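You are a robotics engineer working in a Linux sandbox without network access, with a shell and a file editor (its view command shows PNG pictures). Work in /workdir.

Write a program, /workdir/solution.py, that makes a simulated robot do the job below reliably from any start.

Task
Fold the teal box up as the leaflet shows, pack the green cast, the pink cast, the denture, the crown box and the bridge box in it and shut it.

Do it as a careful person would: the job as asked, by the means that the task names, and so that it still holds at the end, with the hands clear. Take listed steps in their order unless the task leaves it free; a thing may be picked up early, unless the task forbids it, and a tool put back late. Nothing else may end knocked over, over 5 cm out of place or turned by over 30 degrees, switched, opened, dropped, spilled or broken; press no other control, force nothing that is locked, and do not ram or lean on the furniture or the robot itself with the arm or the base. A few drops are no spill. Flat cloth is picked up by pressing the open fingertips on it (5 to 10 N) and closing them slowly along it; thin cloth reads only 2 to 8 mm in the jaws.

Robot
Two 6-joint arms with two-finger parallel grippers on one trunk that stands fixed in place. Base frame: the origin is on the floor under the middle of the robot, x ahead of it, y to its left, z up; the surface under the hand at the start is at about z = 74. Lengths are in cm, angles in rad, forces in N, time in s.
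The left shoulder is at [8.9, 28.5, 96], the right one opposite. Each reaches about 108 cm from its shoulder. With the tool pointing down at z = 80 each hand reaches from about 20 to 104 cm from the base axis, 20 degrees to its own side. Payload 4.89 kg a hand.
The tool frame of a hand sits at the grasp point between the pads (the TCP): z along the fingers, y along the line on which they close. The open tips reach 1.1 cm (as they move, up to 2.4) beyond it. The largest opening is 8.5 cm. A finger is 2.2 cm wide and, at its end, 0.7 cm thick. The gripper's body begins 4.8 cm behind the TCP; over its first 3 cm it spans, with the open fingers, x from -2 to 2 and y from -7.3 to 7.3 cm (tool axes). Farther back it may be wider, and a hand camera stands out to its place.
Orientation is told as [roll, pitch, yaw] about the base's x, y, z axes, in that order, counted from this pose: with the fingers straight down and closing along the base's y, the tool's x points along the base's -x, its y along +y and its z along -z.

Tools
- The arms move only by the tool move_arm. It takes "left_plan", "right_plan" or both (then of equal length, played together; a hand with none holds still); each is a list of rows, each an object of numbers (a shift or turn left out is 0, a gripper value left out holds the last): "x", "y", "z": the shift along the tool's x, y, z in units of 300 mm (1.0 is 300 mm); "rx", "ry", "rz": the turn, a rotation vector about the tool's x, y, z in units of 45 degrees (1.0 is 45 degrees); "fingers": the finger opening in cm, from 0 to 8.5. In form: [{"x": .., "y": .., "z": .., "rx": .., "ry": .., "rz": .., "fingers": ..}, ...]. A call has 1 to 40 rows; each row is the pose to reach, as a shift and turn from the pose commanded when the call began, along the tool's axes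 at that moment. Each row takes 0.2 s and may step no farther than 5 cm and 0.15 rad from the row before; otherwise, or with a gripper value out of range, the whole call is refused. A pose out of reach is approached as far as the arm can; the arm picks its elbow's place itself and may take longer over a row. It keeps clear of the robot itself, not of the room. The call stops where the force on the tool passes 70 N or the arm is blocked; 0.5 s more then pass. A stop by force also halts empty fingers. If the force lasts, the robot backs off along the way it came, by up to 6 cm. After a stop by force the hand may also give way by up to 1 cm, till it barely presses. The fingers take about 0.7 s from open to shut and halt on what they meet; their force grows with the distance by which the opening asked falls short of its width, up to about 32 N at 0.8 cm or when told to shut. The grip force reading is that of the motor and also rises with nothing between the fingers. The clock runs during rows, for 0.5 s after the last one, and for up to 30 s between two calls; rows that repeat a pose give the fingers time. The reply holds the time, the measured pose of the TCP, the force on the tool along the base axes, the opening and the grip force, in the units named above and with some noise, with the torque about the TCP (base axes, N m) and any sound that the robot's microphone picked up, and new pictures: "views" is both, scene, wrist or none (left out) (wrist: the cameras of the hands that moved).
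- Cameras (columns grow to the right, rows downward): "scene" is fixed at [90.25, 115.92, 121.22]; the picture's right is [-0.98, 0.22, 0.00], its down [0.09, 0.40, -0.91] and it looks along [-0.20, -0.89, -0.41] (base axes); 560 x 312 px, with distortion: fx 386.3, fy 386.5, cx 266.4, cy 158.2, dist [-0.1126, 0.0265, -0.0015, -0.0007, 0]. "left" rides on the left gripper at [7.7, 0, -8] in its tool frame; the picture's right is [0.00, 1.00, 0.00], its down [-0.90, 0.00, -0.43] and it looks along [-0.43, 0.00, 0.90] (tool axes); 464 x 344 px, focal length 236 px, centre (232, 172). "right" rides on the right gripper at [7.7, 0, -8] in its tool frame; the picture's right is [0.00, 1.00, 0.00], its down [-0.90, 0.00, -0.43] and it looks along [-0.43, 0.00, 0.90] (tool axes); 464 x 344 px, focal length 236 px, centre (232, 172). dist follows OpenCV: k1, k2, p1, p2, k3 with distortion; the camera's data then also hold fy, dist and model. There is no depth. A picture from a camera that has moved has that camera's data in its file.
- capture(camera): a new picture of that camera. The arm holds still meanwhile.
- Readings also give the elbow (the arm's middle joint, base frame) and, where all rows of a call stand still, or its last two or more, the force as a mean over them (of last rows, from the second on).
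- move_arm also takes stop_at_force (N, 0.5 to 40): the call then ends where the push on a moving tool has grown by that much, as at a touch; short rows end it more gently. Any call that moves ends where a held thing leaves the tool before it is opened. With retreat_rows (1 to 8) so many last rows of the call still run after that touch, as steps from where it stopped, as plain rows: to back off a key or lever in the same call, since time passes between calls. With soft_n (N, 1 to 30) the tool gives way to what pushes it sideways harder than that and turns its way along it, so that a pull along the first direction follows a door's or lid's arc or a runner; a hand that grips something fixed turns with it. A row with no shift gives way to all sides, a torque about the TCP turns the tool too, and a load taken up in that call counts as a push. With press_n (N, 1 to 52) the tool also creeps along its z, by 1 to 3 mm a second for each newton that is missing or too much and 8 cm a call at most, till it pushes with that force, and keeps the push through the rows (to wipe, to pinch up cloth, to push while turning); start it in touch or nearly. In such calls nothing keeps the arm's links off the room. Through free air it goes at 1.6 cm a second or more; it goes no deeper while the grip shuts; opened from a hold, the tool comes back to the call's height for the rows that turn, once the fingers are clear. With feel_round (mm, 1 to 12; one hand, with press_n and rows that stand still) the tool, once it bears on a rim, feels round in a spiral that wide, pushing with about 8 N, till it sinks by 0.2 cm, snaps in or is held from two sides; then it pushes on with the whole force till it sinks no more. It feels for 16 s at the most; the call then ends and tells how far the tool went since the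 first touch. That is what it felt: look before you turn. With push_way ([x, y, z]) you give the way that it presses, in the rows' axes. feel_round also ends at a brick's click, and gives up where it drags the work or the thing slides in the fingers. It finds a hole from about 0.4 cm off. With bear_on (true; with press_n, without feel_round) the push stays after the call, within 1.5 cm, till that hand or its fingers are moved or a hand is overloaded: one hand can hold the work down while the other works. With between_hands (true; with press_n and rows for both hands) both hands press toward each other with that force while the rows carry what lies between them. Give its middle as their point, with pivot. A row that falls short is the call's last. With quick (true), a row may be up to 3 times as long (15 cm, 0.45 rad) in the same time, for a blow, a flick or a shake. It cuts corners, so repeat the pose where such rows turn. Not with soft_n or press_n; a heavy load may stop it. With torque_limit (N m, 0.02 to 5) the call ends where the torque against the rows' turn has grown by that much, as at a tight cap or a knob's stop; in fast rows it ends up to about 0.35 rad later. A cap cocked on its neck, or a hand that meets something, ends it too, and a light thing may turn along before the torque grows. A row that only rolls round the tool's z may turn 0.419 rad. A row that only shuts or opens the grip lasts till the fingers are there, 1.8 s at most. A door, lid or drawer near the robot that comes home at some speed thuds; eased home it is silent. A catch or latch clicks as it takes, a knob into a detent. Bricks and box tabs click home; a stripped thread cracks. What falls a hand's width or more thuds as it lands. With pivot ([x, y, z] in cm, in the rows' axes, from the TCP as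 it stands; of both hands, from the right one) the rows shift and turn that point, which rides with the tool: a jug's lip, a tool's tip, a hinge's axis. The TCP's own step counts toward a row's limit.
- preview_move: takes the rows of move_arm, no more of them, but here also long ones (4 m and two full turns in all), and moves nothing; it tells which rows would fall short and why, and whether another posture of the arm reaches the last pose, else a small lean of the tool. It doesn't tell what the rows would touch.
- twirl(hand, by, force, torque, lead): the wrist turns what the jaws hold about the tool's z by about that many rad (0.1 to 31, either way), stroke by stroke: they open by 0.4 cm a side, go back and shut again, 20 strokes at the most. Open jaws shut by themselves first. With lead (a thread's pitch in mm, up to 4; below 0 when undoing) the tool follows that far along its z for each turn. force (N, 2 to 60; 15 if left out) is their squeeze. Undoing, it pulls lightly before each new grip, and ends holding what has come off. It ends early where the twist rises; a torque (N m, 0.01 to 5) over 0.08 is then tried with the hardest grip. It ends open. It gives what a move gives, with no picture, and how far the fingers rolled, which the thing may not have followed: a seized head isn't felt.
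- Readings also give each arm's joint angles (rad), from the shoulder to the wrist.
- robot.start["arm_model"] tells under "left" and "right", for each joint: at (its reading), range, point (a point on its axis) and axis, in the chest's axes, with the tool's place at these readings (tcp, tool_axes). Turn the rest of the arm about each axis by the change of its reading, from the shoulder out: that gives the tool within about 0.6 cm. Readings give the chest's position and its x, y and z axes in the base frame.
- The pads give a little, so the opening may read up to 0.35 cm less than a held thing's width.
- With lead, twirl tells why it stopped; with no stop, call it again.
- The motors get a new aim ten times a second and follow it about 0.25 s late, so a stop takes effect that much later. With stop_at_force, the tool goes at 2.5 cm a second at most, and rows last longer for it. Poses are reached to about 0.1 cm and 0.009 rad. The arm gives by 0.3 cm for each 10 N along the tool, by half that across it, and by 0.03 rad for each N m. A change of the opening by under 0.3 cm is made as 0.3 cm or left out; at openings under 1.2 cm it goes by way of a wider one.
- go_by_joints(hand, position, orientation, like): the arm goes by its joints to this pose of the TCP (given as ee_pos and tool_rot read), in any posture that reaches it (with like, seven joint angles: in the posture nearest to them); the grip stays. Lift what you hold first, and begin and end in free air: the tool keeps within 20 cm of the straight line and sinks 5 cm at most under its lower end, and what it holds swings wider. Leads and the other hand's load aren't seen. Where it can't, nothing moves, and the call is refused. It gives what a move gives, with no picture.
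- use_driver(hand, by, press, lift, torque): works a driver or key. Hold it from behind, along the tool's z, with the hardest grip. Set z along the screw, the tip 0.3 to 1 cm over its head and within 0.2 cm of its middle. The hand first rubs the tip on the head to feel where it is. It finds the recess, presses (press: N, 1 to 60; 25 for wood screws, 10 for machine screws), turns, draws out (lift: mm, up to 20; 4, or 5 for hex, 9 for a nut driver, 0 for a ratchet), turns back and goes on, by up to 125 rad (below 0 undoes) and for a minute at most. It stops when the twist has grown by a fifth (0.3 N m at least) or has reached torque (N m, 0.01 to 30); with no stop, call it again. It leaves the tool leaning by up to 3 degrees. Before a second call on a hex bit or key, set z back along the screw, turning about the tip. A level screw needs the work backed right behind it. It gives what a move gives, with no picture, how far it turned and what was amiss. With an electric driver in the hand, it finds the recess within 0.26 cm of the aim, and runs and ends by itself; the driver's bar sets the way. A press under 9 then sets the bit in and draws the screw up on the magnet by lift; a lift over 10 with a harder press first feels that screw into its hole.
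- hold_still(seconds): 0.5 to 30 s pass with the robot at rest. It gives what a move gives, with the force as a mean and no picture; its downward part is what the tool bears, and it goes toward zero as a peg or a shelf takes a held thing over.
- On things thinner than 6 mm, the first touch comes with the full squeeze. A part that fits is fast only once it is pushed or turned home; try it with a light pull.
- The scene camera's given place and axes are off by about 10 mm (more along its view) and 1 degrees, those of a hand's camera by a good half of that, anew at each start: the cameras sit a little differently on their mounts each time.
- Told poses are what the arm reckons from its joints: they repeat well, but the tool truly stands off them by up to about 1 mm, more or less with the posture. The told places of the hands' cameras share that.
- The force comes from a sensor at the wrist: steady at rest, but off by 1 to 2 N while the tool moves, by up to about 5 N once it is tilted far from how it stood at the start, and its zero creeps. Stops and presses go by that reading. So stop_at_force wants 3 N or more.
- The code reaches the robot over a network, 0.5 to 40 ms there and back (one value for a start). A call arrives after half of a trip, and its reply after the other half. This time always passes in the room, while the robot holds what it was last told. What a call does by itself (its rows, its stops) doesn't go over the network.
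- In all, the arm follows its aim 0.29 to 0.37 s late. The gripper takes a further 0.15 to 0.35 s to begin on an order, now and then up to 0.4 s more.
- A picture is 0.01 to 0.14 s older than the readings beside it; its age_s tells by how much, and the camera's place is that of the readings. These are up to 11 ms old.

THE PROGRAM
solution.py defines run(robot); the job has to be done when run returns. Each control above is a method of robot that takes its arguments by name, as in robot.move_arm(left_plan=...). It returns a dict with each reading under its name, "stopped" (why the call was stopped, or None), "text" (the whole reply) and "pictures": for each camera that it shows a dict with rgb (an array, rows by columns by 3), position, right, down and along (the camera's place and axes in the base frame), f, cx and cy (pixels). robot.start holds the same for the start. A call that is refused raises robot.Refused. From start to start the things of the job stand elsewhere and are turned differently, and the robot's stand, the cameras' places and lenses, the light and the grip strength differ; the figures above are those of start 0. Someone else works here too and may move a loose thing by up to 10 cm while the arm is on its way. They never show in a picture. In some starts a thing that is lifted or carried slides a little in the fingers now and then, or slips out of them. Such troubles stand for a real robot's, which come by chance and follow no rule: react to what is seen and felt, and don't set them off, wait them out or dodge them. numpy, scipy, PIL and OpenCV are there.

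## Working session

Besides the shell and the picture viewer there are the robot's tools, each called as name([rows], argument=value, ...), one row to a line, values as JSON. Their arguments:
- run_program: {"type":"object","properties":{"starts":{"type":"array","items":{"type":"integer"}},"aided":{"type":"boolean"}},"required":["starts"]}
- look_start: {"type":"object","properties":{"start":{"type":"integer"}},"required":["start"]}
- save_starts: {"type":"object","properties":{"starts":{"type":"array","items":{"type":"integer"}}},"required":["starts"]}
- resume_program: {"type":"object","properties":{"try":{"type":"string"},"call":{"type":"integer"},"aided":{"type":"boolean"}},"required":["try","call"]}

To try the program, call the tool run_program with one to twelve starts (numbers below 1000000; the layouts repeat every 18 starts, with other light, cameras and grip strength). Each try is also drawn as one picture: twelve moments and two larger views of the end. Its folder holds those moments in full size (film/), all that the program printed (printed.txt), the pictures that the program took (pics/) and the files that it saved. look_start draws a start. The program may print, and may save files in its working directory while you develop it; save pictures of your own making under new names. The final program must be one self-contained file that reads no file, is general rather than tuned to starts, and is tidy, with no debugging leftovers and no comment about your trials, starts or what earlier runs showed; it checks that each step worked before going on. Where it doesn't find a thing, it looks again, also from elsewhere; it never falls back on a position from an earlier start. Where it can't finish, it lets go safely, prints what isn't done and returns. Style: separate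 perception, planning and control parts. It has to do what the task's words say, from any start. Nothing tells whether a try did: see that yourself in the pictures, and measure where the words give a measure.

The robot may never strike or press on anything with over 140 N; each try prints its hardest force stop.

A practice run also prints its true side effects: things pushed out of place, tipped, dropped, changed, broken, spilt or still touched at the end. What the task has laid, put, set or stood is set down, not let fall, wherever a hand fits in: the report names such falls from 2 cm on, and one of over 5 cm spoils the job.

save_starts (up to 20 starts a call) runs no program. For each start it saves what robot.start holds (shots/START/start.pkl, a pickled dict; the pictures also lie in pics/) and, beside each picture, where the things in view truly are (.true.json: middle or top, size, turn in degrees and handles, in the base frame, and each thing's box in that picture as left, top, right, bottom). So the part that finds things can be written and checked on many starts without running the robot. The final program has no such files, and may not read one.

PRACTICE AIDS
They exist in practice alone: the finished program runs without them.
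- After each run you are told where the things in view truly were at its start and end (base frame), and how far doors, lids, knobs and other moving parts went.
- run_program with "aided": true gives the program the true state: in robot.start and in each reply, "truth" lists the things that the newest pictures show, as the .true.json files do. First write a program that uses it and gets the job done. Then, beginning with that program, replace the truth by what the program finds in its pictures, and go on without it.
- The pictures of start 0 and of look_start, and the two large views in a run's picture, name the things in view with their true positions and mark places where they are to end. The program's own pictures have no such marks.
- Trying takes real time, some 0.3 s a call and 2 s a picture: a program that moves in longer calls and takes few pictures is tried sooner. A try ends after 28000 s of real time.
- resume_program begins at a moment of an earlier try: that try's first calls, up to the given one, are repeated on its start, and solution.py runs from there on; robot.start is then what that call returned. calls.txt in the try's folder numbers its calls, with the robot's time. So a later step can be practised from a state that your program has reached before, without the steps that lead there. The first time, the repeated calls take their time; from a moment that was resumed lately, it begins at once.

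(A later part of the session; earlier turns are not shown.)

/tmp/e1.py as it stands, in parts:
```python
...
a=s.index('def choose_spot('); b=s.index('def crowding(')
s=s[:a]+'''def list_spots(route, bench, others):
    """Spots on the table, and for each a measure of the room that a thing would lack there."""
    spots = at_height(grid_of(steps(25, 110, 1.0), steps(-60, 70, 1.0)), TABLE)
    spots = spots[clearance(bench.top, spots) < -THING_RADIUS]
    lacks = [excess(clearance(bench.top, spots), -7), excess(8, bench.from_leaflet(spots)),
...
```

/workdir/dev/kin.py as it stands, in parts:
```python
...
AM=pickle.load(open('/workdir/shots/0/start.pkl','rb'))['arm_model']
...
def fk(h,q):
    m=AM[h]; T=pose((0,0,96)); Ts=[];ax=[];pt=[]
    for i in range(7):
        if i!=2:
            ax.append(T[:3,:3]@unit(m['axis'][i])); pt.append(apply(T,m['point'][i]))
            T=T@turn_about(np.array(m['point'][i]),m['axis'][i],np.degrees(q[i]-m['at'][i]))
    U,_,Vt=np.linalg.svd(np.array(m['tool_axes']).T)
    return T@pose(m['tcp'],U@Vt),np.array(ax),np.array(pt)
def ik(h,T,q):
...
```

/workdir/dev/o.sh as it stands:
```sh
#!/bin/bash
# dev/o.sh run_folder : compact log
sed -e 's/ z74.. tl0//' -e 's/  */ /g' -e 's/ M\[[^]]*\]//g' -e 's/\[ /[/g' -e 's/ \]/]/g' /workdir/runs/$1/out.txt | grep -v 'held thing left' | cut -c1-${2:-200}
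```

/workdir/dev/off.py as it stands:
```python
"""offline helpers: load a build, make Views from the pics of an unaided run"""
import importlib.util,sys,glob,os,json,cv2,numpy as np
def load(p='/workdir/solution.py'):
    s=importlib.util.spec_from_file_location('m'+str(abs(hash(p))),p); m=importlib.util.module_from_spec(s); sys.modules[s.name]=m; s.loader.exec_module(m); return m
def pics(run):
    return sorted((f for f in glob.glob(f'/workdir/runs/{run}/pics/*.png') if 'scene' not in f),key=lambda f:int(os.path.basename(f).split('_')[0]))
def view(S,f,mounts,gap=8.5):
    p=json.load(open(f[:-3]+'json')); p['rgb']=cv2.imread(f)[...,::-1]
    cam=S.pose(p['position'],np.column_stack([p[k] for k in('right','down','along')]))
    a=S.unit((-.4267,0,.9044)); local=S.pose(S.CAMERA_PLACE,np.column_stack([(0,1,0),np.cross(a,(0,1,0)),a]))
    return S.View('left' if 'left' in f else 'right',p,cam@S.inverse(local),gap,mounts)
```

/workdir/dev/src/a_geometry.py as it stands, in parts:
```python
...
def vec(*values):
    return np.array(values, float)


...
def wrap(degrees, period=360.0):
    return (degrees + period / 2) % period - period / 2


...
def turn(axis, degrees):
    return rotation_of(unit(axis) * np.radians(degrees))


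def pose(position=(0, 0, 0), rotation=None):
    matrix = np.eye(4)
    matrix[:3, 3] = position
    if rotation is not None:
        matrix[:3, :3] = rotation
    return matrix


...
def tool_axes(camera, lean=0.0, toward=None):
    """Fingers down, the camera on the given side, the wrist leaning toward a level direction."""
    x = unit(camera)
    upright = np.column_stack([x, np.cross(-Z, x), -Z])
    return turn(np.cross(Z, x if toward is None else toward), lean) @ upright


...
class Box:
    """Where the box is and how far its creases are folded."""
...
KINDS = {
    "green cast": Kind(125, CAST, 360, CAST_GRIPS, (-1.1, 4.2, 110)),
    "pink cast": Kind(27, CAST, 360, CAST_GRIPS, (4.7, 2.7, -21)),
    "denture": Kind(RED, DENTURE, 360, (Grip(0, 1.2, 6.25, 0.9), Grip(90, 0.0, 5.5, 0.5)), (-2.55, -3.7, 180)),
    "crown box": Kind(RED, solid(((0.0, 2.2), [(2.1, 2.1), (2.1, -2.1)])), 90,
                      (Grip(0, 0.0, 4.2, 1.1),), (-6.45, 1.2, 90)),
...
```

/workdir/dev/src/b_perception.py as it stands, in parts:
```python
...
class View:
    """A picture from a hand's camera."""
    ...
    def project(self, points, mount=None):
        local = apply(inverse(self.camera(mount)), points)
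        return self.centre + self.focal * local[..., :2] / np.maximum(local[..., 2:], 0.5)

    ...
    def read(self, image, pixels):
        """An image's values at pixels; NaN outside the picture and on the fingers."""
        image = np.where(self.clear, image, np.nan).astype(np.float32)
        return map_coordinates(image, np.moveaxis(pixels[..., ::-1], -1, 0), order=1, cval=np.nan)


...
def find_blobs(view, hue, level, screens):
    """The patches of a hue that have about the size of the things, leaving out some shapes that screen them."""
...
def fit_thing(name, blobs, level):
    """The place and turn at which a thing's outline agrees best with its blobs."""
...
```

run_program(starts=[206,207,208,209,210,211], aided=true)

```text
start 206: the program ran to its end; ended at 402 s after 194 calls; force stops 0; side effects: none; picture: runs/074_start206/film.png
truly, at the start (base frame, cm): teal box middle [74.7, 27.1, 74.1], turned -48.0 degrees; green cast middle [98.0, 60.3, 75.3], turned -131.0 degrees; teal box inside top [74.9, 27.2, 74.3], turned -48.0 degrees; pink cast middle [112.3, 45.9, 75.3], turned 90.0 degrees; denture middle [54.0, -12.4, 75.0], turned -65.0 degrees; crown box middle [51.7, 16.1, 75.1], turned 149.0 degrees; bridge box middle [54.8, 0.1, 75.1], turned 150.0 degrees; teal box left side middle [66.3, 36.3, 74.1], turned to -0.0 degrees (shut 90.0, open 0.0); teal box inner wall middle [62.2, 15.6, 74.1], turned to -0.0 degrees (shut 90.0, open 0.0); teal box left front ear middle [58.4, 29.0, 74.1], turned to -0.0 degrees (shut 90.0, open 0.0); teal box left back ear middle [74.3, 43.5, 74.1], turned to 0.0 degrees (shut 90.0, open 0.0); teal box wall top middle [64.4, 17.7, 74.1], turned to -0.0 degrees (shut 90.0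, open 0.0); teal box right front ear middle [75.2, 10.7, 74.1], turned to -0.0 degrees (shut 90.0, open 0.0); teal box front wall middle [66.7, 19.7, 74.1], turned to -0.0 degrees (shut 90.0, open 0.0); teal box left lid wing middle [83.1, 50.1, 74.1], turned to 0.0 degrees (shut 90.0, open 0.0)
truly, at the end (base frame, cm): teal box middle [55.1, -0.7, 74.2], turned -54.0 degrees; green cast middle [59.1, -27.2, 75.3], turned 56.0 degrees; teal box inside top [55.3, -0.6, 74.3], turned -54.0 degrees; pink cast middle [121.8, 46.4, 75.3], turned 92.0 degrees; denture middle [85.0, -21.1, 75.0], turned 176.0 degrees; crown box middle [69.0, -37.1, 75.1], turned 126.0 degrees; bridge box middle [77.0, -28.9, 75.1], turned -143.0 degrees
truly, parts that move: teal box left side turns from 90 (shut) to 0 (open) degrees: -0 at the start, -0 to -0 on the way, 0 at the end; teal box inner wall turns from 90 (shut) to 0 (open) degrees: -0 at the start, -0 to -0 on the way, 0 at the end; teal box left front ear turns from 90 (shut) to 0 (open) degrees: -0 at the start, -0 to -0 on the way, 0 at the end; teal box left back ear turns from 90 (shut) to 0 (open) degrees: 0 at the start, 0 to 0 on the way, 0 at the end; teal box wall top turns from 90 (shut) to 0 (open) degrees: -0 at the start, -0 to -0 on the way, 0 at the end; teal box right front ear turns from 90 (shut) to 0 (open) degrees: -0 at the start, -0 to -0 on the way, 0 at the end; teal box front wall turns from 90 (shut) to 0 (open) degrees: -0 at the start, -0 to -0 on the way, 0 at the end; teal box left lid wing turns from 90 (shut) to 0 (open) degrees: 0 at the start, 0 to 0.1 on the way, 0.1 at the end

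start 207: the program ran to its end; ended at 565 s after 300 calls; force stops 0; side effects: none; picture: runs/074_start207/film.png
truly, at the start (base frame, cm): teal box middle [70.4, 24.1, 74.1], turned -35.0 degrees; green cast middle [97.1, 59.7, 75.3], turned -35.0 degrees; teal box inside top [70.5, 24.2, 74.3], turned -35.0 degrees; pink cast middle [112.1, 47.7, 75.3], turned 89.0 degrees; denture middle [50.1, 0.2, 75.0], turned -6.0 degrees; crown box middle [41.9, 4.0, 75.1], turned 147.0 degrees; bridge box middle [64.2, -2.4, 75.1], turned -61.0 degrees; teal box inner wall middle [60.6, 10.1, 74.1], turned to -0.0 degrees (shut 90.0, open 0.0); teal box wall top middle [62.4, 12.6, 74.1], turned to -0.0 degrees (shut 90.0, open 0.0); teal box front wall middle [64.2, 15.1, 74.1], turned to -0.0 degrees (shut 90.0, open 0.0); teal box left back ear middle [66.5, 40.0, 74.1], turned to 0.0 degrees (shut 90.0, open 0.0); teal box left lid wing middle [73.6, 48.3, 74.1], turned to 0.0 degrees (shut 90.0, open 0.0); teal box right front ear middle [74.4, 8.1, 74.1], turned to -0.0 degrees (shut 90.0, open 0.0); teal box left front ear middle [54.1, 22.4, 74.1], turned to -0.0 degrees (shut 90.0, open 0.0); teal box left side middle [60.3, 31.2, 74.1], turned to 0.0 degrees (shut 90.0, open 0.0); teal box right side middle [80.6, 16.9, 74.1], turned to 0.0 degrees (shut 90.0, open 0.0)
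truly, at the end (base frame, cm): teal box middle [51.1, 5.7, 74.2], turned -61.0 degrees; green cast middle [56.0, -23.8, 75.3], turned -81.0 degrees; teal box inside top [51.2, 5.8, 74.3], turned -61.0 degrees; pink cast middle [71.9, -16.0, 75.3], turned -82.0 degrees; denture middle [74.3, -31.0, 75.0], turned 124.0 degrees; crown box middle [69.0, -37.0, 75.1], turned 120.0 degrees; bridge box middle [67.0, -26.0, 75.1], turned 30.0 degrees; teal box right back ear middle [66.5, 0.1, 74.2], turned to -0.0 degrees (shut 90.0, open 0.0); teal box right side middle [57.1, -5.1, 74.2], turned to -0.0 degrees (shut 90.0, open 0.0); leaflet middle [98.2, -2.1, 87.3], turned -144.0 degrees; teal box right front ear middle [47.7, -10.4, 74.2], turned to 0.0 degrees (shut 90.0, open 0.0); teal box right lid wing middle [75.5, 6.4, 74.2], turned to 0.1 degrees (shut 90.0, open 0.0)
truly, parts that move: teal box inner wall turns from 90 (shut) to 0 (open) degrees: -0 at the start, -0 to -0 on the way, 0 at the end; teal box wall top turns from 90 (shut) to 0 (open) degrees: -0 at the start, -0 to -0 on the way, -0 at the end; teal box front wall turns from 90 (shut) to 0 (open) degrees: -0 at the start, -0 to -0 on the way, 0 at the end; teal box left back ear turns from 90 (shut) to 0 (open) degrees: 0 at the start, 0 to 0.3 on the way, 0.3 at the end; teal box left lid wing turns from 90 (shut) to 0 (open) degrees: 0 at the start, 0 to 0.1 on the way, 0.1 at the end; teal box right front ear turns from 90 (shut) to 0 (open) degrees: -0 at the start, -0 to -0 on the way, 0 at the end; teal box left front ear turns from 90 (shut) to 0 (open) degrees: -0 at the start, -0 to -0 on the way, 0 at the end; teal box left side turns from 90 (shut) to 0 (open) degrees: 0 at the start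, 0 to 0 on the way, 0 at the end

start 208: the program ran to its end; ended at 563 s after 284 calls; force stops 0; side effects: none; picture: runs/074_start208/film.png
truly, at the start (base frame, cm): teal box middle [76.0, 34.3, 74.1], turned -15.0 degrees; green cast middle [106.1, 68.1, 75.3], turned 134.0 degrees; teal box inside top [76.0, 34.5, 74.3], turned -15.0 degrees; pink cast middle [107.3, 48.9, 75.3], turned -176.0 degrees; denture middle [67.4, -4.4, 75.0], turned -79.0 degrees; crown box middle [46.0, 8.7, 75.1], turned 37.0 degrees; bridge box middle [53.0, 3.4, 75.1], turned 97.0 degrees; teal box left side middle [64.0, 37.5, 74.1], turned to 0.0 degrees (shut 90.0, open 0.0); teal box left front ear middle [61.3, 27.1, 74.1], turned to -0.0 degrees (shut 90.0, open 0.0); teal box left back ear middle [66.7, 47.9, 74.1], turned to 0.0 degrees (shut 90.0, open 0.0); teal box inner wall middle [71.6, 17.8, 74.1], turned to -0.0 degrees (shut 90.0, open 0.0); teal box left lid wing middle [70.6, 58.1, 74.1], turned to 0.0 degrees (shut 90.0, open 0.0); teal box wall top middle [72.4, 20.8, 74.1], turned to -0.0 degrees (shut 90.0, open 0.0); teal box front wall middle [73.2, 23.7, 74.1], turned to -0.0 degrees (shut 90.0, open 0.0); teal box back wall middle [78.8, 44.9, 74.1], turned to -0.0 degrees (shut 90.0, open 0.0)
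truly, at the end (base frame, cm): teal box middle [52.2, 13.1, 74.2], turned -61.0 degrees; green cast middle [77.0, -10.7, 75.3], turned -80.0 degrees; teal box inside top [52.4, 13.1, 74.3], turned -61.0 degrees; pink cast middle [61.9, -22.5, 75.3], turned 98.0 degrees; denture middle [72.9, -20.4, 75.0], turned 122.0 degrees; crown box middle [84.1, -20.5, 76.1], turned 119.0 degrees; bridge box middle [76.1, -23.2, 75.9], turned 36.0 degrees
truly, parts that move: teal box left side turns from 90 (shut) to 0 (open) degrees: 0 at the start, 0 to 0 on the way, 0 at the end; teal box left front ear turns from 90 (shut) to 0 (open) degrees: -0 at the start, -0 to 0.1 on the way, 0.1 at the end; teal box left back ear turns from 90 (shut) to 0 (open) degrees: 0 at the start, 0 to 0.1 on the way, 0 at the end; teal box inner wall turns from 90 (shut) to 0 (open) degrees: -0 at the start, -0 to -0 on the way, 0 at the end; teal box left lid wing turns from 90 (shut) to 0 (open) degrees: 0 at the start, 0 to 0.1 on the way, 0.1 at the end; teal box wall top turns from 90 (shut) to 0 (open) degrees: -0 at the start, -0 to -0 on the way, 0 at the end; teal box front wall turns from 90 (shut) to 0 (open) degrees: -0 at the start, -0 to -0 on the way, -0 at the end; teal box back wall turns from 90 (shut) to 0 (open) degrees: -0 at the start, -0 to -0 on the way, -0 at the end

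start 209: the program ran to its end; ended at 908 s after 510 calls; force stops 0; side effects: none; picture: runs/074_start209/film.png
truly, at the start (base frame, cm): teal box middle [81.5, 23.2, 74.1], turned 166.0 degrees; green cast middle [103.4, 56.0, 75.3], turned 142.0 degrees; teal box inside top [81.4, 23.1, 74.3], turned 166.0 degrees; pink cast middle [111.1, 39.9, 75.3], turned 161.0 degrees; denture middle [55.7, -3.1, 75.0], turned -20.0 degrees; crown box middle [48.5, 7.5, 75.1], turned -144.0 degrees; bridge box middle [58.4, 11.7, 75.1], turned 37.0 degrees; teal box right front ear middle [72.2, 36.7, 74.1], turned to -0.0 degrees (shut 90.0, open 0.0); teal box right side middle [69.5, 26.3, 74.1], turned to 0.0 degrees (shut 90.0, open 0.0); teal box right lid wing middle [65.1, 5.1, 74.1], turned to 0.0 degrees (shut 90.0, open 0.0); teal box lid flap middle [73.7, -7.1, 74.1], turned to 0.0 degrees (shut 90.0, open 0.0); teal box inner wall middle [85.7, 39.7, 74.1], turned to -0.0 degrees (shut 90.0, open 0.0); teal box wall top middle [85.0, 36.8, 74.1], turned to -0.0 degrees (shut 90.0, open 0.0); teal box front wall middle [84.2, 33.8, 74.1], turned to -0.0 degrees (shut 90.0, open 0.0); teal box lid middle [76.1, 2.6, 74.1], turned to 0.0 degrees (shut 90.0, open 0.0); teal box right back ear middle [66.8, 15.9, 74.1], turned to 0.0 degrees (shut 90.0, open 0.0)
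truly, at the end (base frame, cm): teal box middle [53.9, 0.3, 74.2], turned -53.0 degrees; green cast middle [60.1, -26.2, 76.6], turned 152.0 degrees; teal box inside top [54.0, 0.4, 74.3], turned -53.0 degrees; pink cast middle [89.2, -8.0, 76.6], turned 34.0 degrees; denture middle [84.8, -20.0, 75.0], turned -53.0 degrees; crown box middle [68.7, -36.6, 76.1], turned 164.0 degrees; bridge box middle [78.4, -29.5, 75.9], turned 36.0 degrees; teal box right side middle [61.3, -9.7, 74.2], turned to 0.0 degrees (shut 90.0, open 0.0); teal box right back ear middle [69.9, -3.2, 74.2], turned to 0.2 degrees (shut 90.0, open 0.0); teal box right front ear middle [52.6, -16.1, 74.2], turned to 0.1 degrees (shut 90.0, open 0.0)
truly, parts that move: teal box right front ear turns from 90 (shut) to 0 (open) degrees: -0 at the start, -0 to 0.1 on the way, 0.1 at the end; teal box right side turns from 90 (shut) to 0 (open) degrees: 0 at the start, 0 to 0 on the way, 0 at the end; teal box right lid wing turns from 90 (shut) to 0 (open) degrees: 0 at the start, 0 to 0.2 on the way, 0.1 at the end; teal box lid flap turns from 90 (shut) to 0 (open) degrees: 0 at the start, 0 to 0.1 on the way, 0.1 at the end; teal box inner wall turns from 90 (shut) to 0 (open) degrees: -0 at the start, -0 to -0 on the way, -0 at the end; teal box wall top turns from 90 (shut) to 0 (open) degrees: -0 at the start, -0 to 0.1 on the way, 0 at the end; teal box front wall turns from 90 (shut) to 0 (open) degrees: -0 at the start, -0 to -0 on the way, 0 at the end; teal box lid turns from 90 (shut) to 0 (open) degrees: 0 at the start, 0 to 0.1 on the way, 0 at the end

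start 210: the program ran to its end; ended at 381 s after 202 calls; force stops 0; side effects: none; picture: runs/074_start210/film.png
truly, at the start (base frame, cm): teal box middle [75.7, 22.2, 74.1], turned -31.0 degrees; green cast middle [107.9, 60.7, 75.3], turned -25.0 degrees; teal box inside top [75.8, 22.4, 74.3], turned -31.0 degrees; pink cast middle [97.4, 54.1, 75.3], turned -103.0 degrees; denture middle [66.9, -14.9, 75.0], turned 86.0 degrees; crown box middle [56.1, -1.1, 75.1], turned -161.0 degrees; bridge box middle [53.3, 10.8, 75.1], turned 155.0 degrees; teal box left side middle [65.1, 28.7, 74.1], turned to 0.0 degrees (shut 90.0, open 0.0); teal box left back ear middle [70.7, 37.9, 74.1], turned to 0.0 degrees (shut 90.0, open 0.0); teal box left front ear middle [59.5, 19.5, 74.1], turned to -0.0 degrees (shut 90.0, open 0.0); teal box left lid wing middle [77.3, 46.6, 74.1], turned to 0.0 degrees (shut 90.0, open 0.0); teal box inner wall middle [66.8, 7.7, 74.1], turned to -0.0 degrees (shut 90.0, open 0.0); teal box wall top middle [68.4, 10.3, 74.1], turned to -0.0 degrees (shut 90.0, open 0.0); teal box front wall middle [70.0, 12.9, 74.1], turned to -0.0 degrees (shut 90.0, open 0.0); teal box back wall middle [81.4, 31.6, 74.1], turned to -0.0 degrees (shut 90.0, open 0.0); teal box right front ear middle [80.7, 6.6, 74.1], turned to -0.0 degrees (shut 90.0, open 0.0)
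truly, at the end (base frame, cm): teal box middle [54.3, 0.0, 74.1], turned -49.0 degrees; green cast middle [79.8, -12.4, 75.3], turned 64.0 degrees; teal box inside top [54.4, 0.1, 74.3], turned -49.0 degrees; pink cast middle [60.3, -25.9, 75.3], turned -71.0 degrees; denture middle [77.0, -29.1, 75.0], turned 129.0 degrees; crown box middle [84.9, -20.8, 75.1], turned 130.0 degrees; bridge box middle [68.9, -36.9, 75.1], turned -140.0 degrees; teal box right back ear middle [70.5, -2.5, 74.2], turned to 0.0 degrees (shut 90.0, open 0.0); teal box right lid wing middle [78.1, 5.5, 74.2], turned to 0.0 degrees (shut 90.0, open 0.0); teal box right side middle [62.3, -9.5, 74.2], turned to 0.0 degrees (shut 90.0, open 0.0); teal box back wall middle [62.6, 7.1, 74.1], turned to -0.0 degrees (shut 90.0, open 0.0); teal box lid middle [70.5, 13.8, 74.1], turned to 0.0 degrees (shut 90.0, open 0.0); teal box right front ear middle [54.2, -16.5, 74.2], turned to 0.0 degrees (shut 90.0, open 0.0); leaflet middle [104.6, 10.1, 87.3], turned -133.0 degrees; teal box lid flap middle [78.0, 20.3, 74.2], turned to 0.0 degrees (shut 90.0, open 0.0); teal box front wall middle [46.0, -7.2, 74.2], turned to 0.0 degrees (shut 90.0, open 0.0)
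truly, parts that move: teal box left side turns from 90 (shut) to 0 (open) degrees: 0 at the start, 0 to 0 on the way, 0 at the end; teal box left back ear turns from 90 (shut) to 0 (open) degrees: 0 at the start, 0 to 0 on the way, 0 at the end; teal box left front ear turns from 90 (shut) to 0 (open) degrees: -0 at the start, -0 to -0 on the way, 0 at the end; teal box left lid wing turns from 90 (shut) to 0 (open) degrees: 0 at the start, 0 to 0.1 on the way, 0.1 at the end; teal box inner wall turns from 90 (shut) to 0 (open) degrees: -0 at the start, -0 to -0 on the way, 0 at the end; teal box wall top turns from 90 (shut) to 0 (open) degrees: -0 at the start, -0 to -0 on the way, 0 at the end; teal box front wall turns from 90 (shut) to 0 (open) degrees: -0 at the start, -0 to -0 on the way, 0 at the end; teal box back wall turns from 90 (shut) to 0 (open) degrees: -0 at the start, -0 to -0 on the way, -0 at the end

start 211: the program ran to its end; ended at 437 s after 223 calls; force stops 0; side effects: none; picture: runs/074_start211/film.png
truly, at the start (base frame, cm): teal box middle [76.1, 22.6, 74.1], turned -17.0 degrees; green cast middle [106.1, 62.8, 75.3], turned 62.0 degrees; teal box inside top [76.1, 22.7, 74.3], turned -17.0 degrees; pink cast middle [99.4, 53.7, 75.3], turned -60.0 degrees; denture middle [56.0, -14.4, 75.0], turned -77.0 degrees; crown box middle [51.5, 15.8, 75.1], turned -12.0 degrees; bridge box middle [52.1, 1.2, 75.1], turned 165.0 degrees; teal box inner wall middle [71.0, 6.3, 74.1], turned to -0.0 degrees (shut 90.0, open 0.0); teal box wall top middle [71.9, 9.2, 74.1], turned to -0.0 degrees (shut 90.0, open 0.0); teal box front wall middle [72.8, 12.1, 74.1], turned to -0.0 degrees (shut 90.0, open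 0.0); teal box left front ear middle [61.0, 16.0, 74.1], turned to -0.0 degrees (shut 90.0, open 0.0); teal box right front ear middle [84.7, 8.6, 74.1], turned to -0.0 degrees (shut 90.0, open 0.0); teal box left back ear middle [67.4, 36.5, 74.1], turned to 0.0 degrees (shut 90.0, open 0.0); teal box left lid wing middle [71.7, 46.6, 74.1], turned to 0.0 degrees (shut 90.0, open 0.0); teal box left side middle [64.2, 26.2, 74.1], turned to 0.0 degrees (shut 90.0, open 0.0); teal box right side middle [87.9, 18.9, 74.1], turned to 0.0 degrees (shut 90.0, open 0.0)
truly, at the end (base frame, cm): teal box middle [54.0, -0.1, 74.2], turned -54.0 degrees; green cast middle [79.7, -13.2, 75.3], turned 58.0 degrees; teal box inside top [54.2, 0.0, 74.3], turned -54.0 degrees; pink cast middle [58.9, -26.1, 75.3], turned -75.0 degrees; denture middle [85.1, -21.0, 75.0], turned 125.0 degrees; crown box middle [69.0, -37.0, 75.1], turned -54.0 degrees; bridge box middle [77.1, -28.9, 75.1], turned -144.0 degrees; teal box right back ear middle [70.0, -3.8, 74.2], turned to 0.1 degrees (shut 90.0, open 0.0); teal box right lid wing middle [78.2, 3.5, 74.2], turned to 0.1 degrees (shut 90.0, open 0.0); teal box right side middle [61.3, -10.1, 74.2], turned to 0.1 degrees (shut 90.0, open 0.0); teal box back wall middle [62.9, 6.3, 74.2], turned to -0.0 degrees (shut 90.0, open 0.0); teal box lid middle [71.3, 12.5, 74.1], turned to 0.0 degrees (shut 90.0, open 0.0); teal box right front ear middle [52.6, -16.5, 74.2], turned to 0.0 degrees (shut 90.0, open 0.0); teal box lid flap middle [79.3, 18.3, 74.2], turned to 0.0 degrees (shut 90.0, open 0.0); leaflet middle [106.6, 10.9, 87.3], turned -133.0 degrees; teal box front wall middle [45.2, -6.5, 74.2], turned to 0.0 degrees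 (shut 90.0, open 0.0)
truly, parts that move: teal box inner wall turns from 90 (shut) to 0 (open) degrees: -0 at the start, -0 to -0 on the way, 0 at the end; teal box wall top turns from 90 (shut) to 0 (open) degrees: -0 at the start, -0 to -0 on the way, 0 at the end; teal box front wall turns from 90 (shut) to 0 (open) degrees: -0 at the start, -0 to -0 on the way, 0 at the end; teal box left front ear turns from 90 (shut) to 0 (open) degrees: -0 at the start, -0 to -0 on the way, 0 at the end; teal box right front ear turns from 90 (shut) to 0 (open) degrees: -0 at the start, -0 to -0 on the way, 0 at the end; teal box left back ear turns from 90 (shut) to 0 (open) degrees: 0 at the start, 0 to 0.1 on the way, 0.1 at the end; teal box left lid wing turns from 90 (shut) to 0 (open) degrees: 0 at the start, 0 to 0.1 on the way, 0.1 at the end; teal box left side turns from 90 (shut) to 0 (open) degrees: 0 at the start, 0 to 0 on the way, 0 at the end
```

```bash
cd /workdir; for d in runs/074_*; do echo == $d; dev/o.sh $(basename $d) 130 | sed -n '/MARK room/,$p' | grep -E 'STOOD|RESULT|TOPPLE|FAILED|NOT FOUND|Error|GONE' | uniq | head -40; done; dev/o.sh 074_start206 150 | grep -v 'expected' | tail -50
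```

```text
== runs/074_start206
== runs/074_start207
STOOD green cast across 0 ([58.1, -25.8, 75.3], 180)
RESULT green cast True 180
STOOD pink cast across 90 ([69.8, -16.4, 76.6], 93)
[213 t=414] TOPPLE pink cast 108 None
[220 t=429] TOPPLE pink cast 15 None
[229 t=441] TAKE FAILED 7.39 [-0.05 -0.01 0.]
[237 t=458] TOPPLE pink cast 120 None
[246 t=473] TOPPLE pink cast 24 None
[248 t=475] spot pink cast 1v true 67.1,-6.9,72.5,15 tilt 93 NOT FOUND
[257 t=488] TAKE FAILED 7.39 [-0.02 -0.01 0.03]
[265 t=504] TOPPLE pink cast 92 None
RESULT pink cast True 0
Trouble RESULT denture the right hand did not get through (None)
Trouble RESULT crown box the right hand did not get through (None)
Trouble RESULT bridge box the right hand did not get through (None)
== runs/074_start208
STOOD green cast across 0 ([67.9, -14.0, 75.3], 180)
RESULT green cast True 180
STOOD pink cast across 90 ([51.5, -13.2, 76.6], 93)
[214 t=429] TOPPLE pink cast 285 None
RESULT pink cast True 180
STOOD denture across 90 ([72.7, -18.4, 75.0], 0)
RESULT denture True 0
Trouble RESULT crown box the right hand did not get through (None)
STOOD bridge box across 0 ([72.5, -32.6, 75.9], 90)
[273 t=545] TOPPLE bridge box 122 None
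[280 t=560] TOPPLE bridge box 36 None
[282 t=561] spot bridge box 1v true 76.1,-23.2,74.0,36 tilt 90 NOT FOUND
RESULT bridge box False 90
== runs/074_start209
STOOD green cast across 90 ([60.1, -26.2, 76.6], 93)
[213 t=419] spot green cast 1v true 60.1,-26.2,72.5,152 tilt 93 NOT FOUND
[217 t=425] spot green cast 1v true 60.1,-26.2,72.5,152 tilt 93 NOT FOUND
[221 t=430] spot green cast 1v true 60.1,-26.2,72.5,152 tilt 93 NOT FOUND
[225 t=436] spot green cast 1v true 60.1,-26.2,72.5,152 tilt 93 NOT FOUND
[229 t=442] spot green cast 1v true 60.1,-26.2,72.5,152 tilt 93 NOT FOUND
[233 t=448] spot green cast 1v true 60.1,-26.2,72.5,152 tilt 93 NOT FOUND
[237 t=454] spot green cast 1v true 60.1,-26.2,72.5,152 tilt 93 NOT FOUND
[241 t=459] spot green cast 1v true 60.1,-26.2,72.5,152 tilt 93 NOT FOUND
[245 t=465] spot green cast 1v true 60.1,-26.2,72.5,152 tilt 93 NOT FOUND
[249 t=471] spot green cast 1v true 60.1,-26.2,72.5,152 tilt 93 NOT FOUND
[253 t=477] spot green cast 1v true 60.1,-26.2,72.5,152 tilt 93 NOT FOUND
[257 t=483] spot green cast 1v true 60.1,-26.2,72.5,152 tilt 93 NOT FOUND
[261 t=488] spot green cast 1v true 60.1,-26.2,72.5,152 tilt 93 NOT FOUND
[265 t=494] spot green cast 1v true 60.1,-26.2,72.5,152 tilt 93 NOT FOUND
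[269 t=500] spot green cast 1v true 60.1,-26.2,72.5,152 tilt 93 NOT FOUND
[273 t=506] spot green cast 1v true 60.1,-26.2,72.5,152 tilt 93 NOT FOUND
[277 t=512] spot green cast 1v true 60.1,-26.2,72.5,152 tilt 93 NOT FOUND
[281 t=518] spot green cast 1v true 60.1,-26.2,72.5,152 tilt 93 NOT FOUND
[285 t=523] spot green cast 1v true 60.1,-26.2,72.5,152 tilt 93 NOT FOUND
[289 t=529] spot green cast 1v true 60.1,-26.2,72.5,152 tilt 93 NOT FOUND
[293 t=535] spot green cast 1v true 60.1,-26.2,72.5,152 tilt 93 NOT FOUND
[297 t=541] spot green cast 1v true 60.1,-26.2,72.5,152 tilt 93 NOT FOUND
[301 t=547] spot green cast 1v true 60.1,-26.2,72.5,152 tilt 93 NOT FOUND
[305 t=552] spot green cast 1v true 60.1,-26.2,72.5,152 tilt 93 NOT FOUND
[309 t=558] spot green cast 1v true 60.1,-26.2,72.5,152 tilt 93 NOT FOUND
[313 t=564] spot green cast 1v true 60.1,-26.2,72.5,152 tilt 93 NOT FOUND
[317 t=570] spot green cast 1v true 60.1,-26.2,72.5,152 tilt 93 NOT FOUND
[321 t=576] spot green cast 1v true 60.1,-26.2,72.5,152 tilt 93 NOT FOUND
[325 t=582] spot green cast 1v true 60.1,-26.2,72.5,152 tilt 93 NOT FOUND
[329 t=587] spot green cast 1v true 60.1,-26.2,72.5,152 tilt 93 NOT FOUND
[333 t=593] spot green cast 1v true 60.1,-26.2,72.5,152 tilt 93 NOT FOUND
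[337 t=599] spot green cast 1v true 60.1,-26.2,72.5,152 tilt 93 NOT FOUND
[341 t=605] spot green cast 1v true 60.1,-26.2,72.5,152 tilt 93 NOT FOUND
[345 t=611] spot green cast 1v true 60.1,-26.2,72.5,152 tilt 93 NOT FOUND
[349 t=616] spot green cast 1v true 60.1,-26.2,72.5,152 tilt 93 NOT FOUND
[353 t=622] spot green cast 1v true 60.1,-26.2,72.5,152 tilt 93 NOT FOUND
[357 t=628] spot green cast 1v true 60.1,-26.2,72.5,152 tilt 93 NOT FOUND
[361 t=634] spot green cast 1v true 60.1,-26.2,72.5,152 tilt 93 NOT FOUND
[365 t=640] spot green cast 1v true 60.1,-26.2,72.5,152 tilt 93 NOT FOUND
== runs/074_start210
Trouble RESULT green cast the right hand did not get through (None)
Trouble RESULT pink cast the right hand did not get through (None)
Trouble RESULT denture the right hand did not get through (None)
Trouble RESULT crown box the right hand did not get through (None)
Trouble RESULT bridge box the right hand did not get through (None)
== runs/074_start211
Trouble RESULT green cast the right hand did not get through (None)
Trouble RESULT pink cast the right hand did not get through (None)
Trouble RESULT denture the right hand did not get through (None)
Trouble RESULT crown box the right hand did not get through (None)
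Trouble RESULT bridge box the right hand did not get through (None)
[90 t=177] spot bridge box 1v true 77.0,-28.9,74.0,-143 tilt 0 err 0.01,-0.10,0 m0.09
[123 t=242] spot green cast 1v true 98.0,60.3,74.0,-131 tilt 0 err 0.27,-0.19,-1 m0.06
[126 t=246] share green cast 0.97 
[127 t=249] taken l gap 6.59 intool [-0.25 -0.71 1.71] yaw -138 tilt 1
[128 t=251] carried l gap 6.57 intool [-0.26 -0.76 1.64] yaw -137 tilt 1
[129 t=252] down 0.22
[132 t=256] spot green cast 1v true 89.0,50.8,74.0,-138 tilt 0 err 0.24,-0.24,0 m0.08
[134 t=262] spot green cast 1v true 89.0,50.8,74.0,-138 tilt 0 err -0.07,-0.32,0 m0.06
[137 t=267] share green cast 0.94 
[138 t=269] taken l gap 5.00 intool [-0.26 0.19 2.15] yaw 0 tilt 0
[139 t=277] carried l gap 5.00 intool [-0.17 0.06 2.18] yaw -0 tilt 0
[140 t=279] down 0.00
[143 t=282] spot green cast 1v true 59.1,-27.2,74.0,56 tilt 0 err 0.01,-0.05,1 m0.07
[146 t=294] spot pink cast 1v true 112.3,45.9,74.0,90 tilt 0 err 0.25,-0.26,0 m0.07
 MOVED 147 pink cast [112.3 45.9 75.3] [121.8 46.4 75.3] tilt 0 hand 17
[149 t=298] share pink cast 0.00 GONE
[149 t=298] TAKE FAILED 8.53 [0.02 -0.08 -0.03]
[152 t=302] spot pink cast 1v true 121.8,46.4,74.0,92 tilt 0 NOT FOUND
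[154 t=309] spot pink cast 1v true 121.8,46.4,74.0,92 tilt 0 err 0.06,-0.20,-2 m0.12
[156 t=316] spot pink cast 1v true 121.8,46.4,74.0,92 tilt 0 err 0.08,-0.28,-0 m0.07
[158 t=318] TAKE FAILED 8.53 [-5.81 -0.37 4.35]
[161 t=322] spot pink cast 1v true 121.8,46.4,74.0,92 tilt 0 NOT FOUND
[163 t=329] spot pink cast 1v true 121.8,46.4,74.0,92 tilt 0 err 0.03,-0.14,-0 m0.11
[165 t=336] spot pink cast 1v true 121.8,46.4,74.0,92 tilt 0 err 0.12,-0.26,-0 m0.08
[167 t=338] TAKE FAILED 8.53 [-5.79 -0.28 4.48]
[170 t=342] spot pink cast 1v true 121.8,46.4,74.0,92 tilt 0 NOT FOUND
[172 t=349] spot pink cast 1v true 121.8,46.4,74.0,92 tilt 0 err 0.06,-0.15,-0 m0.09
[174 t=356] spot pink cast 1v true 121.8,46.4,74.0,92 tilt 0 NOT FOUND
[176 t=363] spot pink cast 1v true 121.8,46.4,74.0,92 tilt 0 err -0.01,-0.17,1 m0.10
[178 t=370] spot pink cast 1v true 121.8,46.4,74.0,92 tilt 0 err 0.13,-0.28,-0 m0.07
[180 t=372] TAKE FAILED 8.53 [-5.83 -0.07 4.32]
[183 t=376] spot pink cast 1v true 121.8,46.4,74.0,92 tilt 0 NOT FOUND
[185 t=382] spot pink cast 1v true 121.8,46.4,74.0,92 tilt 0 err -0.02,-0.16,1 m0.09
[187 t=389] spot pink cast 1v true 121.8,46.4,74.0,92 tilt 0 err 0.13,-0.25,-0 m0.07
[189 t=392] TAKE FAILED 8.53 [-5.8 -0.07 4.44]
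[192 t=395] spot pink cast 1v true 121.8,46.4,74.0,92 tilt 0 NOT FOUND
[194 t=402] spot pink cast 1v true 121.8,46.4,74.0,92 tilt 0 err 0.04,-0.15,2 m0.10
Traceback (most recent call last):
 File "solution.py", line 2483, in run
 try: main(job,st['tag'] if st else None)
 ~~~~^^^^^^^^^^^^^^^^^^^^^^^^^^^^^^^
 File "solution.py", line 2504, in main
 job.make_room(); mark(job,'room'); route=[L.box]
 ~~~~~~~~~~~~~^^
 File "solution.py", line 2288, in make_room
 self.set_aside([goal], lambda thing: is_in_the_way(thing, [goal]) or not is_at_hand(thing, goal))
 ~~~~~~~~~~~~~~^^^^^^^^^^^^^^^^^^^^^^^^^^^^^^^^^^^^^^^^^^^^^^^^^^^^^^^^^^^^^^^^^^^^^^^^^^^^^^^^^^^
 File "solution.py", line 2302, in set_aside
 raise Failure(f"the {nearest.name} could not be set aside")
<run_path>.Failure: the pink cast could not be set aside
```

```bash
cd /workdir; cat dev/kin.py | head -60
```

```text
"""offline kinematics + collision check"""
import pickle,numpy as np,cv2
exec(open('/workdir/dev/src/a_geometry.py').read())
AM=pickle.load(open('/workdir/shots/0/start.pkl','rb'))['arm_model']
IDX=[0,1,3,4,5,6]
def fk(h,q):
    m=AM[h]; T=pose((0,0,96)); Ts=[];ax=[];pt=[]
    for i in range(7):
        if i!=2:
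            ax.append(T[:3,:3]@unit(m['axis'][i])); pt.append(apply(T,m['point'][i]))
            T=T@turn_about(np.array(m['point'][i]),m['axis'][i],np.degrees(q[i]-m['at'][i]))
    U,_,Vt=np.linalg.svd(np.array(m['tool_axes']).T)
    return T@pose(m['tcp'],U@Vt),np.array(ax),np.array(pt)
def ik(h,T,q):
    q=np.array(q,float)
    for it in range(60):
        F,ax,pt=fk(h,q); e=np.r_[(T-F)[:3,3],turn_between(F,T)*20]
        if np.linalg.norm(e)<1e-2: break
        J=np.vstack([np.cross(ax,F[:3,3]-pt).T,ax.T*20])
        dq=J.T@np.linalg.solve(J@J.T+0.5*np.eye(6),e); dq*=min(1,.3/np.abs(dq).max())
        q[IDX]+=dq; r=np.array(AM[h]['range']); q=np.clip(q,r[:,0],r[:,1])
    return q,np.linalg.norm(e)
def seg(a,b,r):
    n=int(np.linalg.norm(np.subtract(b,a))/(r*.5))+2
    return np.c_[np.linspace(a,b,n),np.full(n,r)]
def gripper_spheres(g):
    t=tip_reach(g); S=[]
    for s in(-1,1):
        for x in(-.6,.6):
            S.append(seg((x,s*(g/2+.4),t-.4),(x,s*(g/2+.4),t-3.6),.45))
            S.append(seg((x,s*(g/2+.8),t-1.1),(x,s*(g/2+.8),t-3.6),.45))
        k=6.0+ .3*g/8.5
        for x in(-.7,.7): S.append(seg((x,s*(g/2+2.35),t-4.6),(x,s*(5.4+.11*g),-6.9-.1*g),.7))
        for x in(-1.35,1.35): S.append(seg((x,s*(g/2+.7),t-4.4),(x,s*1.3,-8.5),.6))
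        S.append(seg((0,s*2,-7.5),(0,s*5.3,-7.5),1.3))
    S.append(seg((0,0,-11),(0,0,-16),3.9)); S.append(seg((0,-1.5,-7),(0,1.5,-7),2.1))
    S.append(seg((8,-.5,-8.4),(8,.5,-8.4),1.7)); S.append(seg((3.5,0,-10.3),(7,0,-8.8),.8))
    for y in(-1,1): S.append(seg((-4.3,y,-7.6),(-4.3,y,-9.4),1.1))
    return np.vstack(S)
def spheres(h,q,g):
    F,ax,pt=fk(h,q); G=gripper_spheres(g); G=np.c_[apply(F,G[:,:3]),G[:,3]]
    w3=F[:3,3]-F[:3,2]*24.2; n=unit(pt[4]-pt[3]); off=(pt[1]-pt[2])@n
    A=[seg(F[:3,3]-F[:3,2]*16,F[:3,3]-F[:3,2]*26,4),seg(w3,pt[4]-unit(w3-pt[4])*1.5,4),seg(pt[4],pt[3]-n*1.5,4),seg(pt[3],pt[2],4),seg(pt[2]+n*off,pt[1],5),seg(pt[2],pt[2]+n*off,6)]
    return G,np.vstack(A)
def dist(A,B): return (np.linalg.norm(A[:,None,:3]-B[None,:,:3],axis=2)-A[:,None,3]-B[None,:,3]).min()
def panel_dist(S,Tb,ang,name):
    P=apply(inverse(Tb@panel_pose(name,ang)),S[:,:3]); o=np.array(PANELS[name].outline,np.float32)
    d=np.array([max(0,-cv2.pointPolygonTest(o,(float(p[0]),float(p[1])),True)) for p in P])
    return (np.hypot(d,np.maximum(0,abs(P[:,2]-.15)-.15))-S[:,3]).min()
def check(tag,Tb,ways,angs=None,q0=None,verbose=False):
    """ways: hand->list of (pose in box frame,gap)"""
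    q={h:np.array(AM[h]['at']) for h in ways}; n=max(len(w) for w in ways.values())
    for h in ways:
        F=fk(h,q[h])[0]; T=Tb@ways[h][0][0]
        if q0 and h in q0: q[h]=q0[h]; F=fk(h,q[h])[0]
        for s in np.linspace(0,1,12): q[h],e=ik(h,blend(F,T,s),q[h])
    out=dict(arm=99,table=99,err=0); Q={h:[] for h in ways}; hits={}
    for i in range(n):
        S={}
        for h,w in ways.items():
```

```bash
cd /workdir/dev; cat > x5.py <<'E'
exec(open('kin.py').read())
np.set_printoptions(suppress=True,precision=2,linewidth=200)
m=AM['left']; 
for k in ('at','range','point','axis','tcp'): print(k,np.array(m[k]).round(2).tolist())
from scipy.optimize import minimize
r=np.array(m['range'])
for lean in (30,40,52,60,70,75,80,85):
  for z in (76.5,):
    best=None
    for tw in (180,0,90,-90):
      for d in np.arange(100,125,.5):
        home=vec(-1,0,0); T=pose((6+d,42,z),tool_axes(turn(Z,tw)@home,lean,home))
        ok=False
        for q0 in ([0,1.2,0,.4,.5,1.57,0],[0,1.2,0,.4,.5,1.57,3],[0,1.2,0,.4,.5,1.57,-3],[0,1.2,0,.4,.5,1.57,1.5],[0,1.2,0,.4,.5,1.57,-1.5]):
            q,e=ik('left',T,q0)
            if e<.15: ok=True; break
        if not ok: break
        last=(d,q.round(2),fk('left',q)[2][:,2].round(1))
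      print(lean,tw,last)
      break
E
python3 x5.py
```

```text
at [-0.21, -0.1, 0.0, 2.03, 1.93, 1.57, -0.21]
range [[-2.97, 2.97], [-1.66, 1.95], [0.0, 0.0], [0.03, 2.86], [-1.15, 4.76], [-2.97, 2.97], [-3.05, 3.05]]
point [[6.0, 42.0, 0.0], [8.88, 28.5, 0.0], [8.88, 28.5, 0.0], [2.03, 40.44, 42.29], [37.95, 48.1, 28.62], [40.61, 35.68, 28.62], [50.39, 37.77, 18.62]]
axis [[0.0, 0.0, -1.0], [-0.21, 0.98, 0.0], [0.0, 0.0, 0.0], [-0.21, 0.98, 0.0], [0.21, -0.98, 0.0], [0.98, 0.21, 0.0], [-0.0, 0.0, 1.0]]
tcp [50.4, 37.76, 4.42]
30 180 (np.float64(103.0), array([-0.15,  1.52,  0.  ,  0.2 ,  2.24,  1.5 ,  3.01]), array([96. , 96. , 98.2, 92.5, 92.5, 88.8]))
40 180 (np.float64(105.5), array([-0.15,  1.61,  0.  ,  0.11,  2.41,  1.48,  3.03]), array([96. , 96. , 94.4, 88.7, 88.7, 87.4]))
52 180 (np.float64(107.0), array([-0.15,  1.69,  0.  ,  0.06,  2.66,  1.45,  3.05]), array([96. , 96. , 90.8, 83.6, 83.6, 85.2]))
60 180 (np.float64(105.5), array([-0.16,  1.58,  0.  ,  0.4 ,  3.02,  1.43,  3.05]), array([96. , 96. , 95.6, 80. , 80. , 83.6]))
70 180 (np.float64(105.5), array([-0.16,  1.58,  0.  ,  0.4 ,  3.02,  1.43,  3.05]), array([96. , 96. , 95.6, 80. , 80. , 83.6]))
75 180 (np.float64(105.5), array([-0.16,  1.58,  0.  ,  0.4 ,  3.02,  1.43,  3.05]), array([96. , 96. , 95.6, 80. , 80. , 83.6]))
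80 180 (np.float64(105.5), array([-0.16,  1.58,  0.  ,  0.4 ,  3.02,  1.43,  3.05]), array([96. , 96. , 95.6, 80. , 80. , 83.6]))
85 180 (np.float64(105.5), array([-0.16,  1.58,  0.  ,  0.4 ,  3.02,  1.43,  3.05]), array([96. , 96. , 95.6, 80. , 80. , 83.6]))
```

```bash
cd /workdir/dev; cat > x6.py <<'E'
from off import *
import pickle
S=load()
def recs(d):
    with open(d+'/log.pkl','rb') as f:
        while True:
            try: yield pickle.load(f)
            except EOFError: return
tiles=[]
for d in sorted(glob.glob('/workdir/runs/074_*')+glob.glob('/workdir/runs/072_start238')):
    last=None;k=0
    for r in recs(d):
        if r['tag']!='spot': continue
        h,p,tool,gap,T=r['views'][0]; t=T.get(r['name'])
        if not t or not 20<t['tilt']<160: continue
        key=(r['name'],tuple(np.round(t['centre'])),round(tool[2,3]/5))
        if last and key in last: continue
        last=(last or set())|{key}
        v=S.View(h,p,tool,gap,r['mounts']); box=S.Box(**r['box'])
        blobs=[b for b in S.find_blobs(v,S.KINDS[r['name']].hue,74,[]) if np.linalg.norm(b.middle-t['centre'][:2])<6]
        o=f"{d[-3:]} {r['name']:10} tilt {t['tilt']} h {tool[2,3]-74:.0f} blobs {len(blobs)}"
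        for b in blobs[:1]:
            for n,kd in S.KINDS.items():
                if kd.hue==S.KINDS[r['name']].hue:
                    x=S.fit_thing(n,[b],74); o+=f" | {n[:5]} err {x.x-t['centre'][0]:.1f},{x.y-t['centre'][1]:.1f} yaw {S.wrap(x.yaw-t['yaw'],180):.0f} m {x.misfit:.2f}"
        print(o)
        q=v.project(np.array(t['centre'])).round().astype(int); im=cv2.copyMakeBorder(np.ascontiguousarray(p['rgb'][...,::-1]),200,200,200,200,cv2.BORDER_CONSTANT)
        if k%3==0 and 0<q[0]<464 and 0<q[1]<344: tiles.append(im[q[1]+130:q[1]+270,q[0]+130:q[0]+270])
        k+=1
tiles+=[tiles[0]*0]*(-len(tiles)%8)
cv2.imwrite('v/a.png',np.vstack([np.hstack(tiles[i:i+8]) for i in range(0,len(tiles),8)]))
E
python3 x6.py
```

```text
238 pink cast  tilt 109 h 14 blobs 1 | pink  err -0.0,-0.8 yaw -6 m 0.58
238 pink cast  tilt 109 h 14 blobs 1 | pink  err 0.5,0.2 yaw 8 m 0.38
238 pink cast  tilt 109 h 14 blobs 1 | pink  err 0.6,0.2 yaw 4 m 0.38
238 pink cast  tilt 109 h 14 blobs 1 | pink  err 0.5,0.3 yaw 7 m 0.38
238 pink cast  tilt 109 h 14 blobs 1 | pink  err 0.4,0.3 yaw 8 m 0.38
238 pink cast  tilt 109 h 14 blobs 1 | pink  err 0.4,0.3 yaw 10 m 0.38
238 pink cast  tilt 109 h 14 blobs 1 | pink  err 0.4,0.4 yaw 8 m 0.37
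238 pink cast  tilt 109 h 14 blobs 1 | pink  err 0.4,0.4 yaw 6 m 0.36
207 pink cast  tilt 93 h 14 blobs 1 | pink  err 0.5,-1.0 yaw 0 m 0.29
207 pink cast  tilt 93 h 14 blobs 1 | pink  err 0.8,0.5 yaw 0 m 0.38
207 pink cast  tilt 93 h 14 blobs 1 | pink  err 0.5,-0.3 yaw -6 m 0.51
207 pink cast  tilt 93 h 14 blobs 1 | pink  err 0.7,0.7 yaw 2 m 0.39
207 pink cast  tilt 93 h 14 blobs 1 | pink  err 1.8,0.4 yaw -6 m 0.60
207 pink cast  tilt 93 h 34 blobs 1 | pink  err 0.6,-0.1 yaw -6 m 0.46
207 pink cast  tilt 93 h 14 blobs 1 | pink  err 0.8,-0.5 yaw -10 m 0.49
208 pink cast  tilt 93 h 14 blobs 1 | pink  err 0.1,1.4 yaw 4 m 0.17
208 bridge box tilt 90 h 14 blobs 1 | bridg err 0.6,0.1 yaw -0 m 0.40
208 bridge box tilt 90 h 14 blobs 1 | bridg err 0.4,0.4 yaw 2 m 0.38
208 bridge box tilt 90 h 14 blobs 1 | bridg err 0.9,0.5 yaw 0 m 0.48
208 bridge box tilt 90 h 34 blobs 1 | bridg err 0.5,0.1 yaw 2 m 0.40
209 green cast tilt 93 h 14 blobs 1 | green err 0.5,1.2 yaw -2 m 0.21
209 green cast tilt 93 h 34 blobs 1 | green err 0.1,0.5 yaw -5 m 0.51
209 pink cast  tilt 93 h 14 blobs 1 | pink  err 0.6,-1.3 yaw -2 m 0.21
209 pink cast  tilt 93 h 14 blobs 1 | pink  err 1.0,0.7 yaw 2 m 0.41
209 pink cast  tilt 93 h 14 blobs 1 | pink  err 2.4,0.2 yaw -5 m 0.68
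209 pink cast  tilt 93 h 33 blobs 1 | pink  err 1.3,0.1 yaw -5 m 0.50
209 pink cast  tilt 93 h 12 blobs 1 | pink  err 0.5,-0.3 yaw -6 m 0.48
209 pink cast  tilt 93 h 12 blobs 1 | pink  err 0.8,-0.4 yaw -9 m 0.46
209 pink cast  tilt 93 h 12 blobs 1 | pink  err 0.7,-0.4 yaw -8 m 0.45
209 pink cast  tilt 93 h 12 blobs 1 | pink  err 0.8,-0.4 yaw -9 m 0.46
209 pink cast  tilt 93 h 12 blobs 1 | pink  err 0.8,-0.3 yaw -10 m 0.46
209 crown box  tilt 90 h 14 blobs 1 | dentu err 0.2,-0.3 yaw -90 m 0.34 | crown err 0.4,-0.5 yaw -90 m 0.29
209 crown box  tilt 90 h 14 blobs 1 | dentu err 0.5,-0.7 yaw -80 m 0.29 | crown err 0.6,-0.8 yaw -80 m 0.18
209 crown box  tilt 90 h 14 blobs 1 | dentu err 1.2,-0.9 yaw 88 m 0.53 | crown err 0.7,-0.1 yaw -86 m 0.45
209 crown box  tilt 90 h 14 blobs 1 | dentu err 0.2,-0.2 yaw 52 m 0.37 | crown err 0.4,-0.4 yaw 52 m 0.31
```

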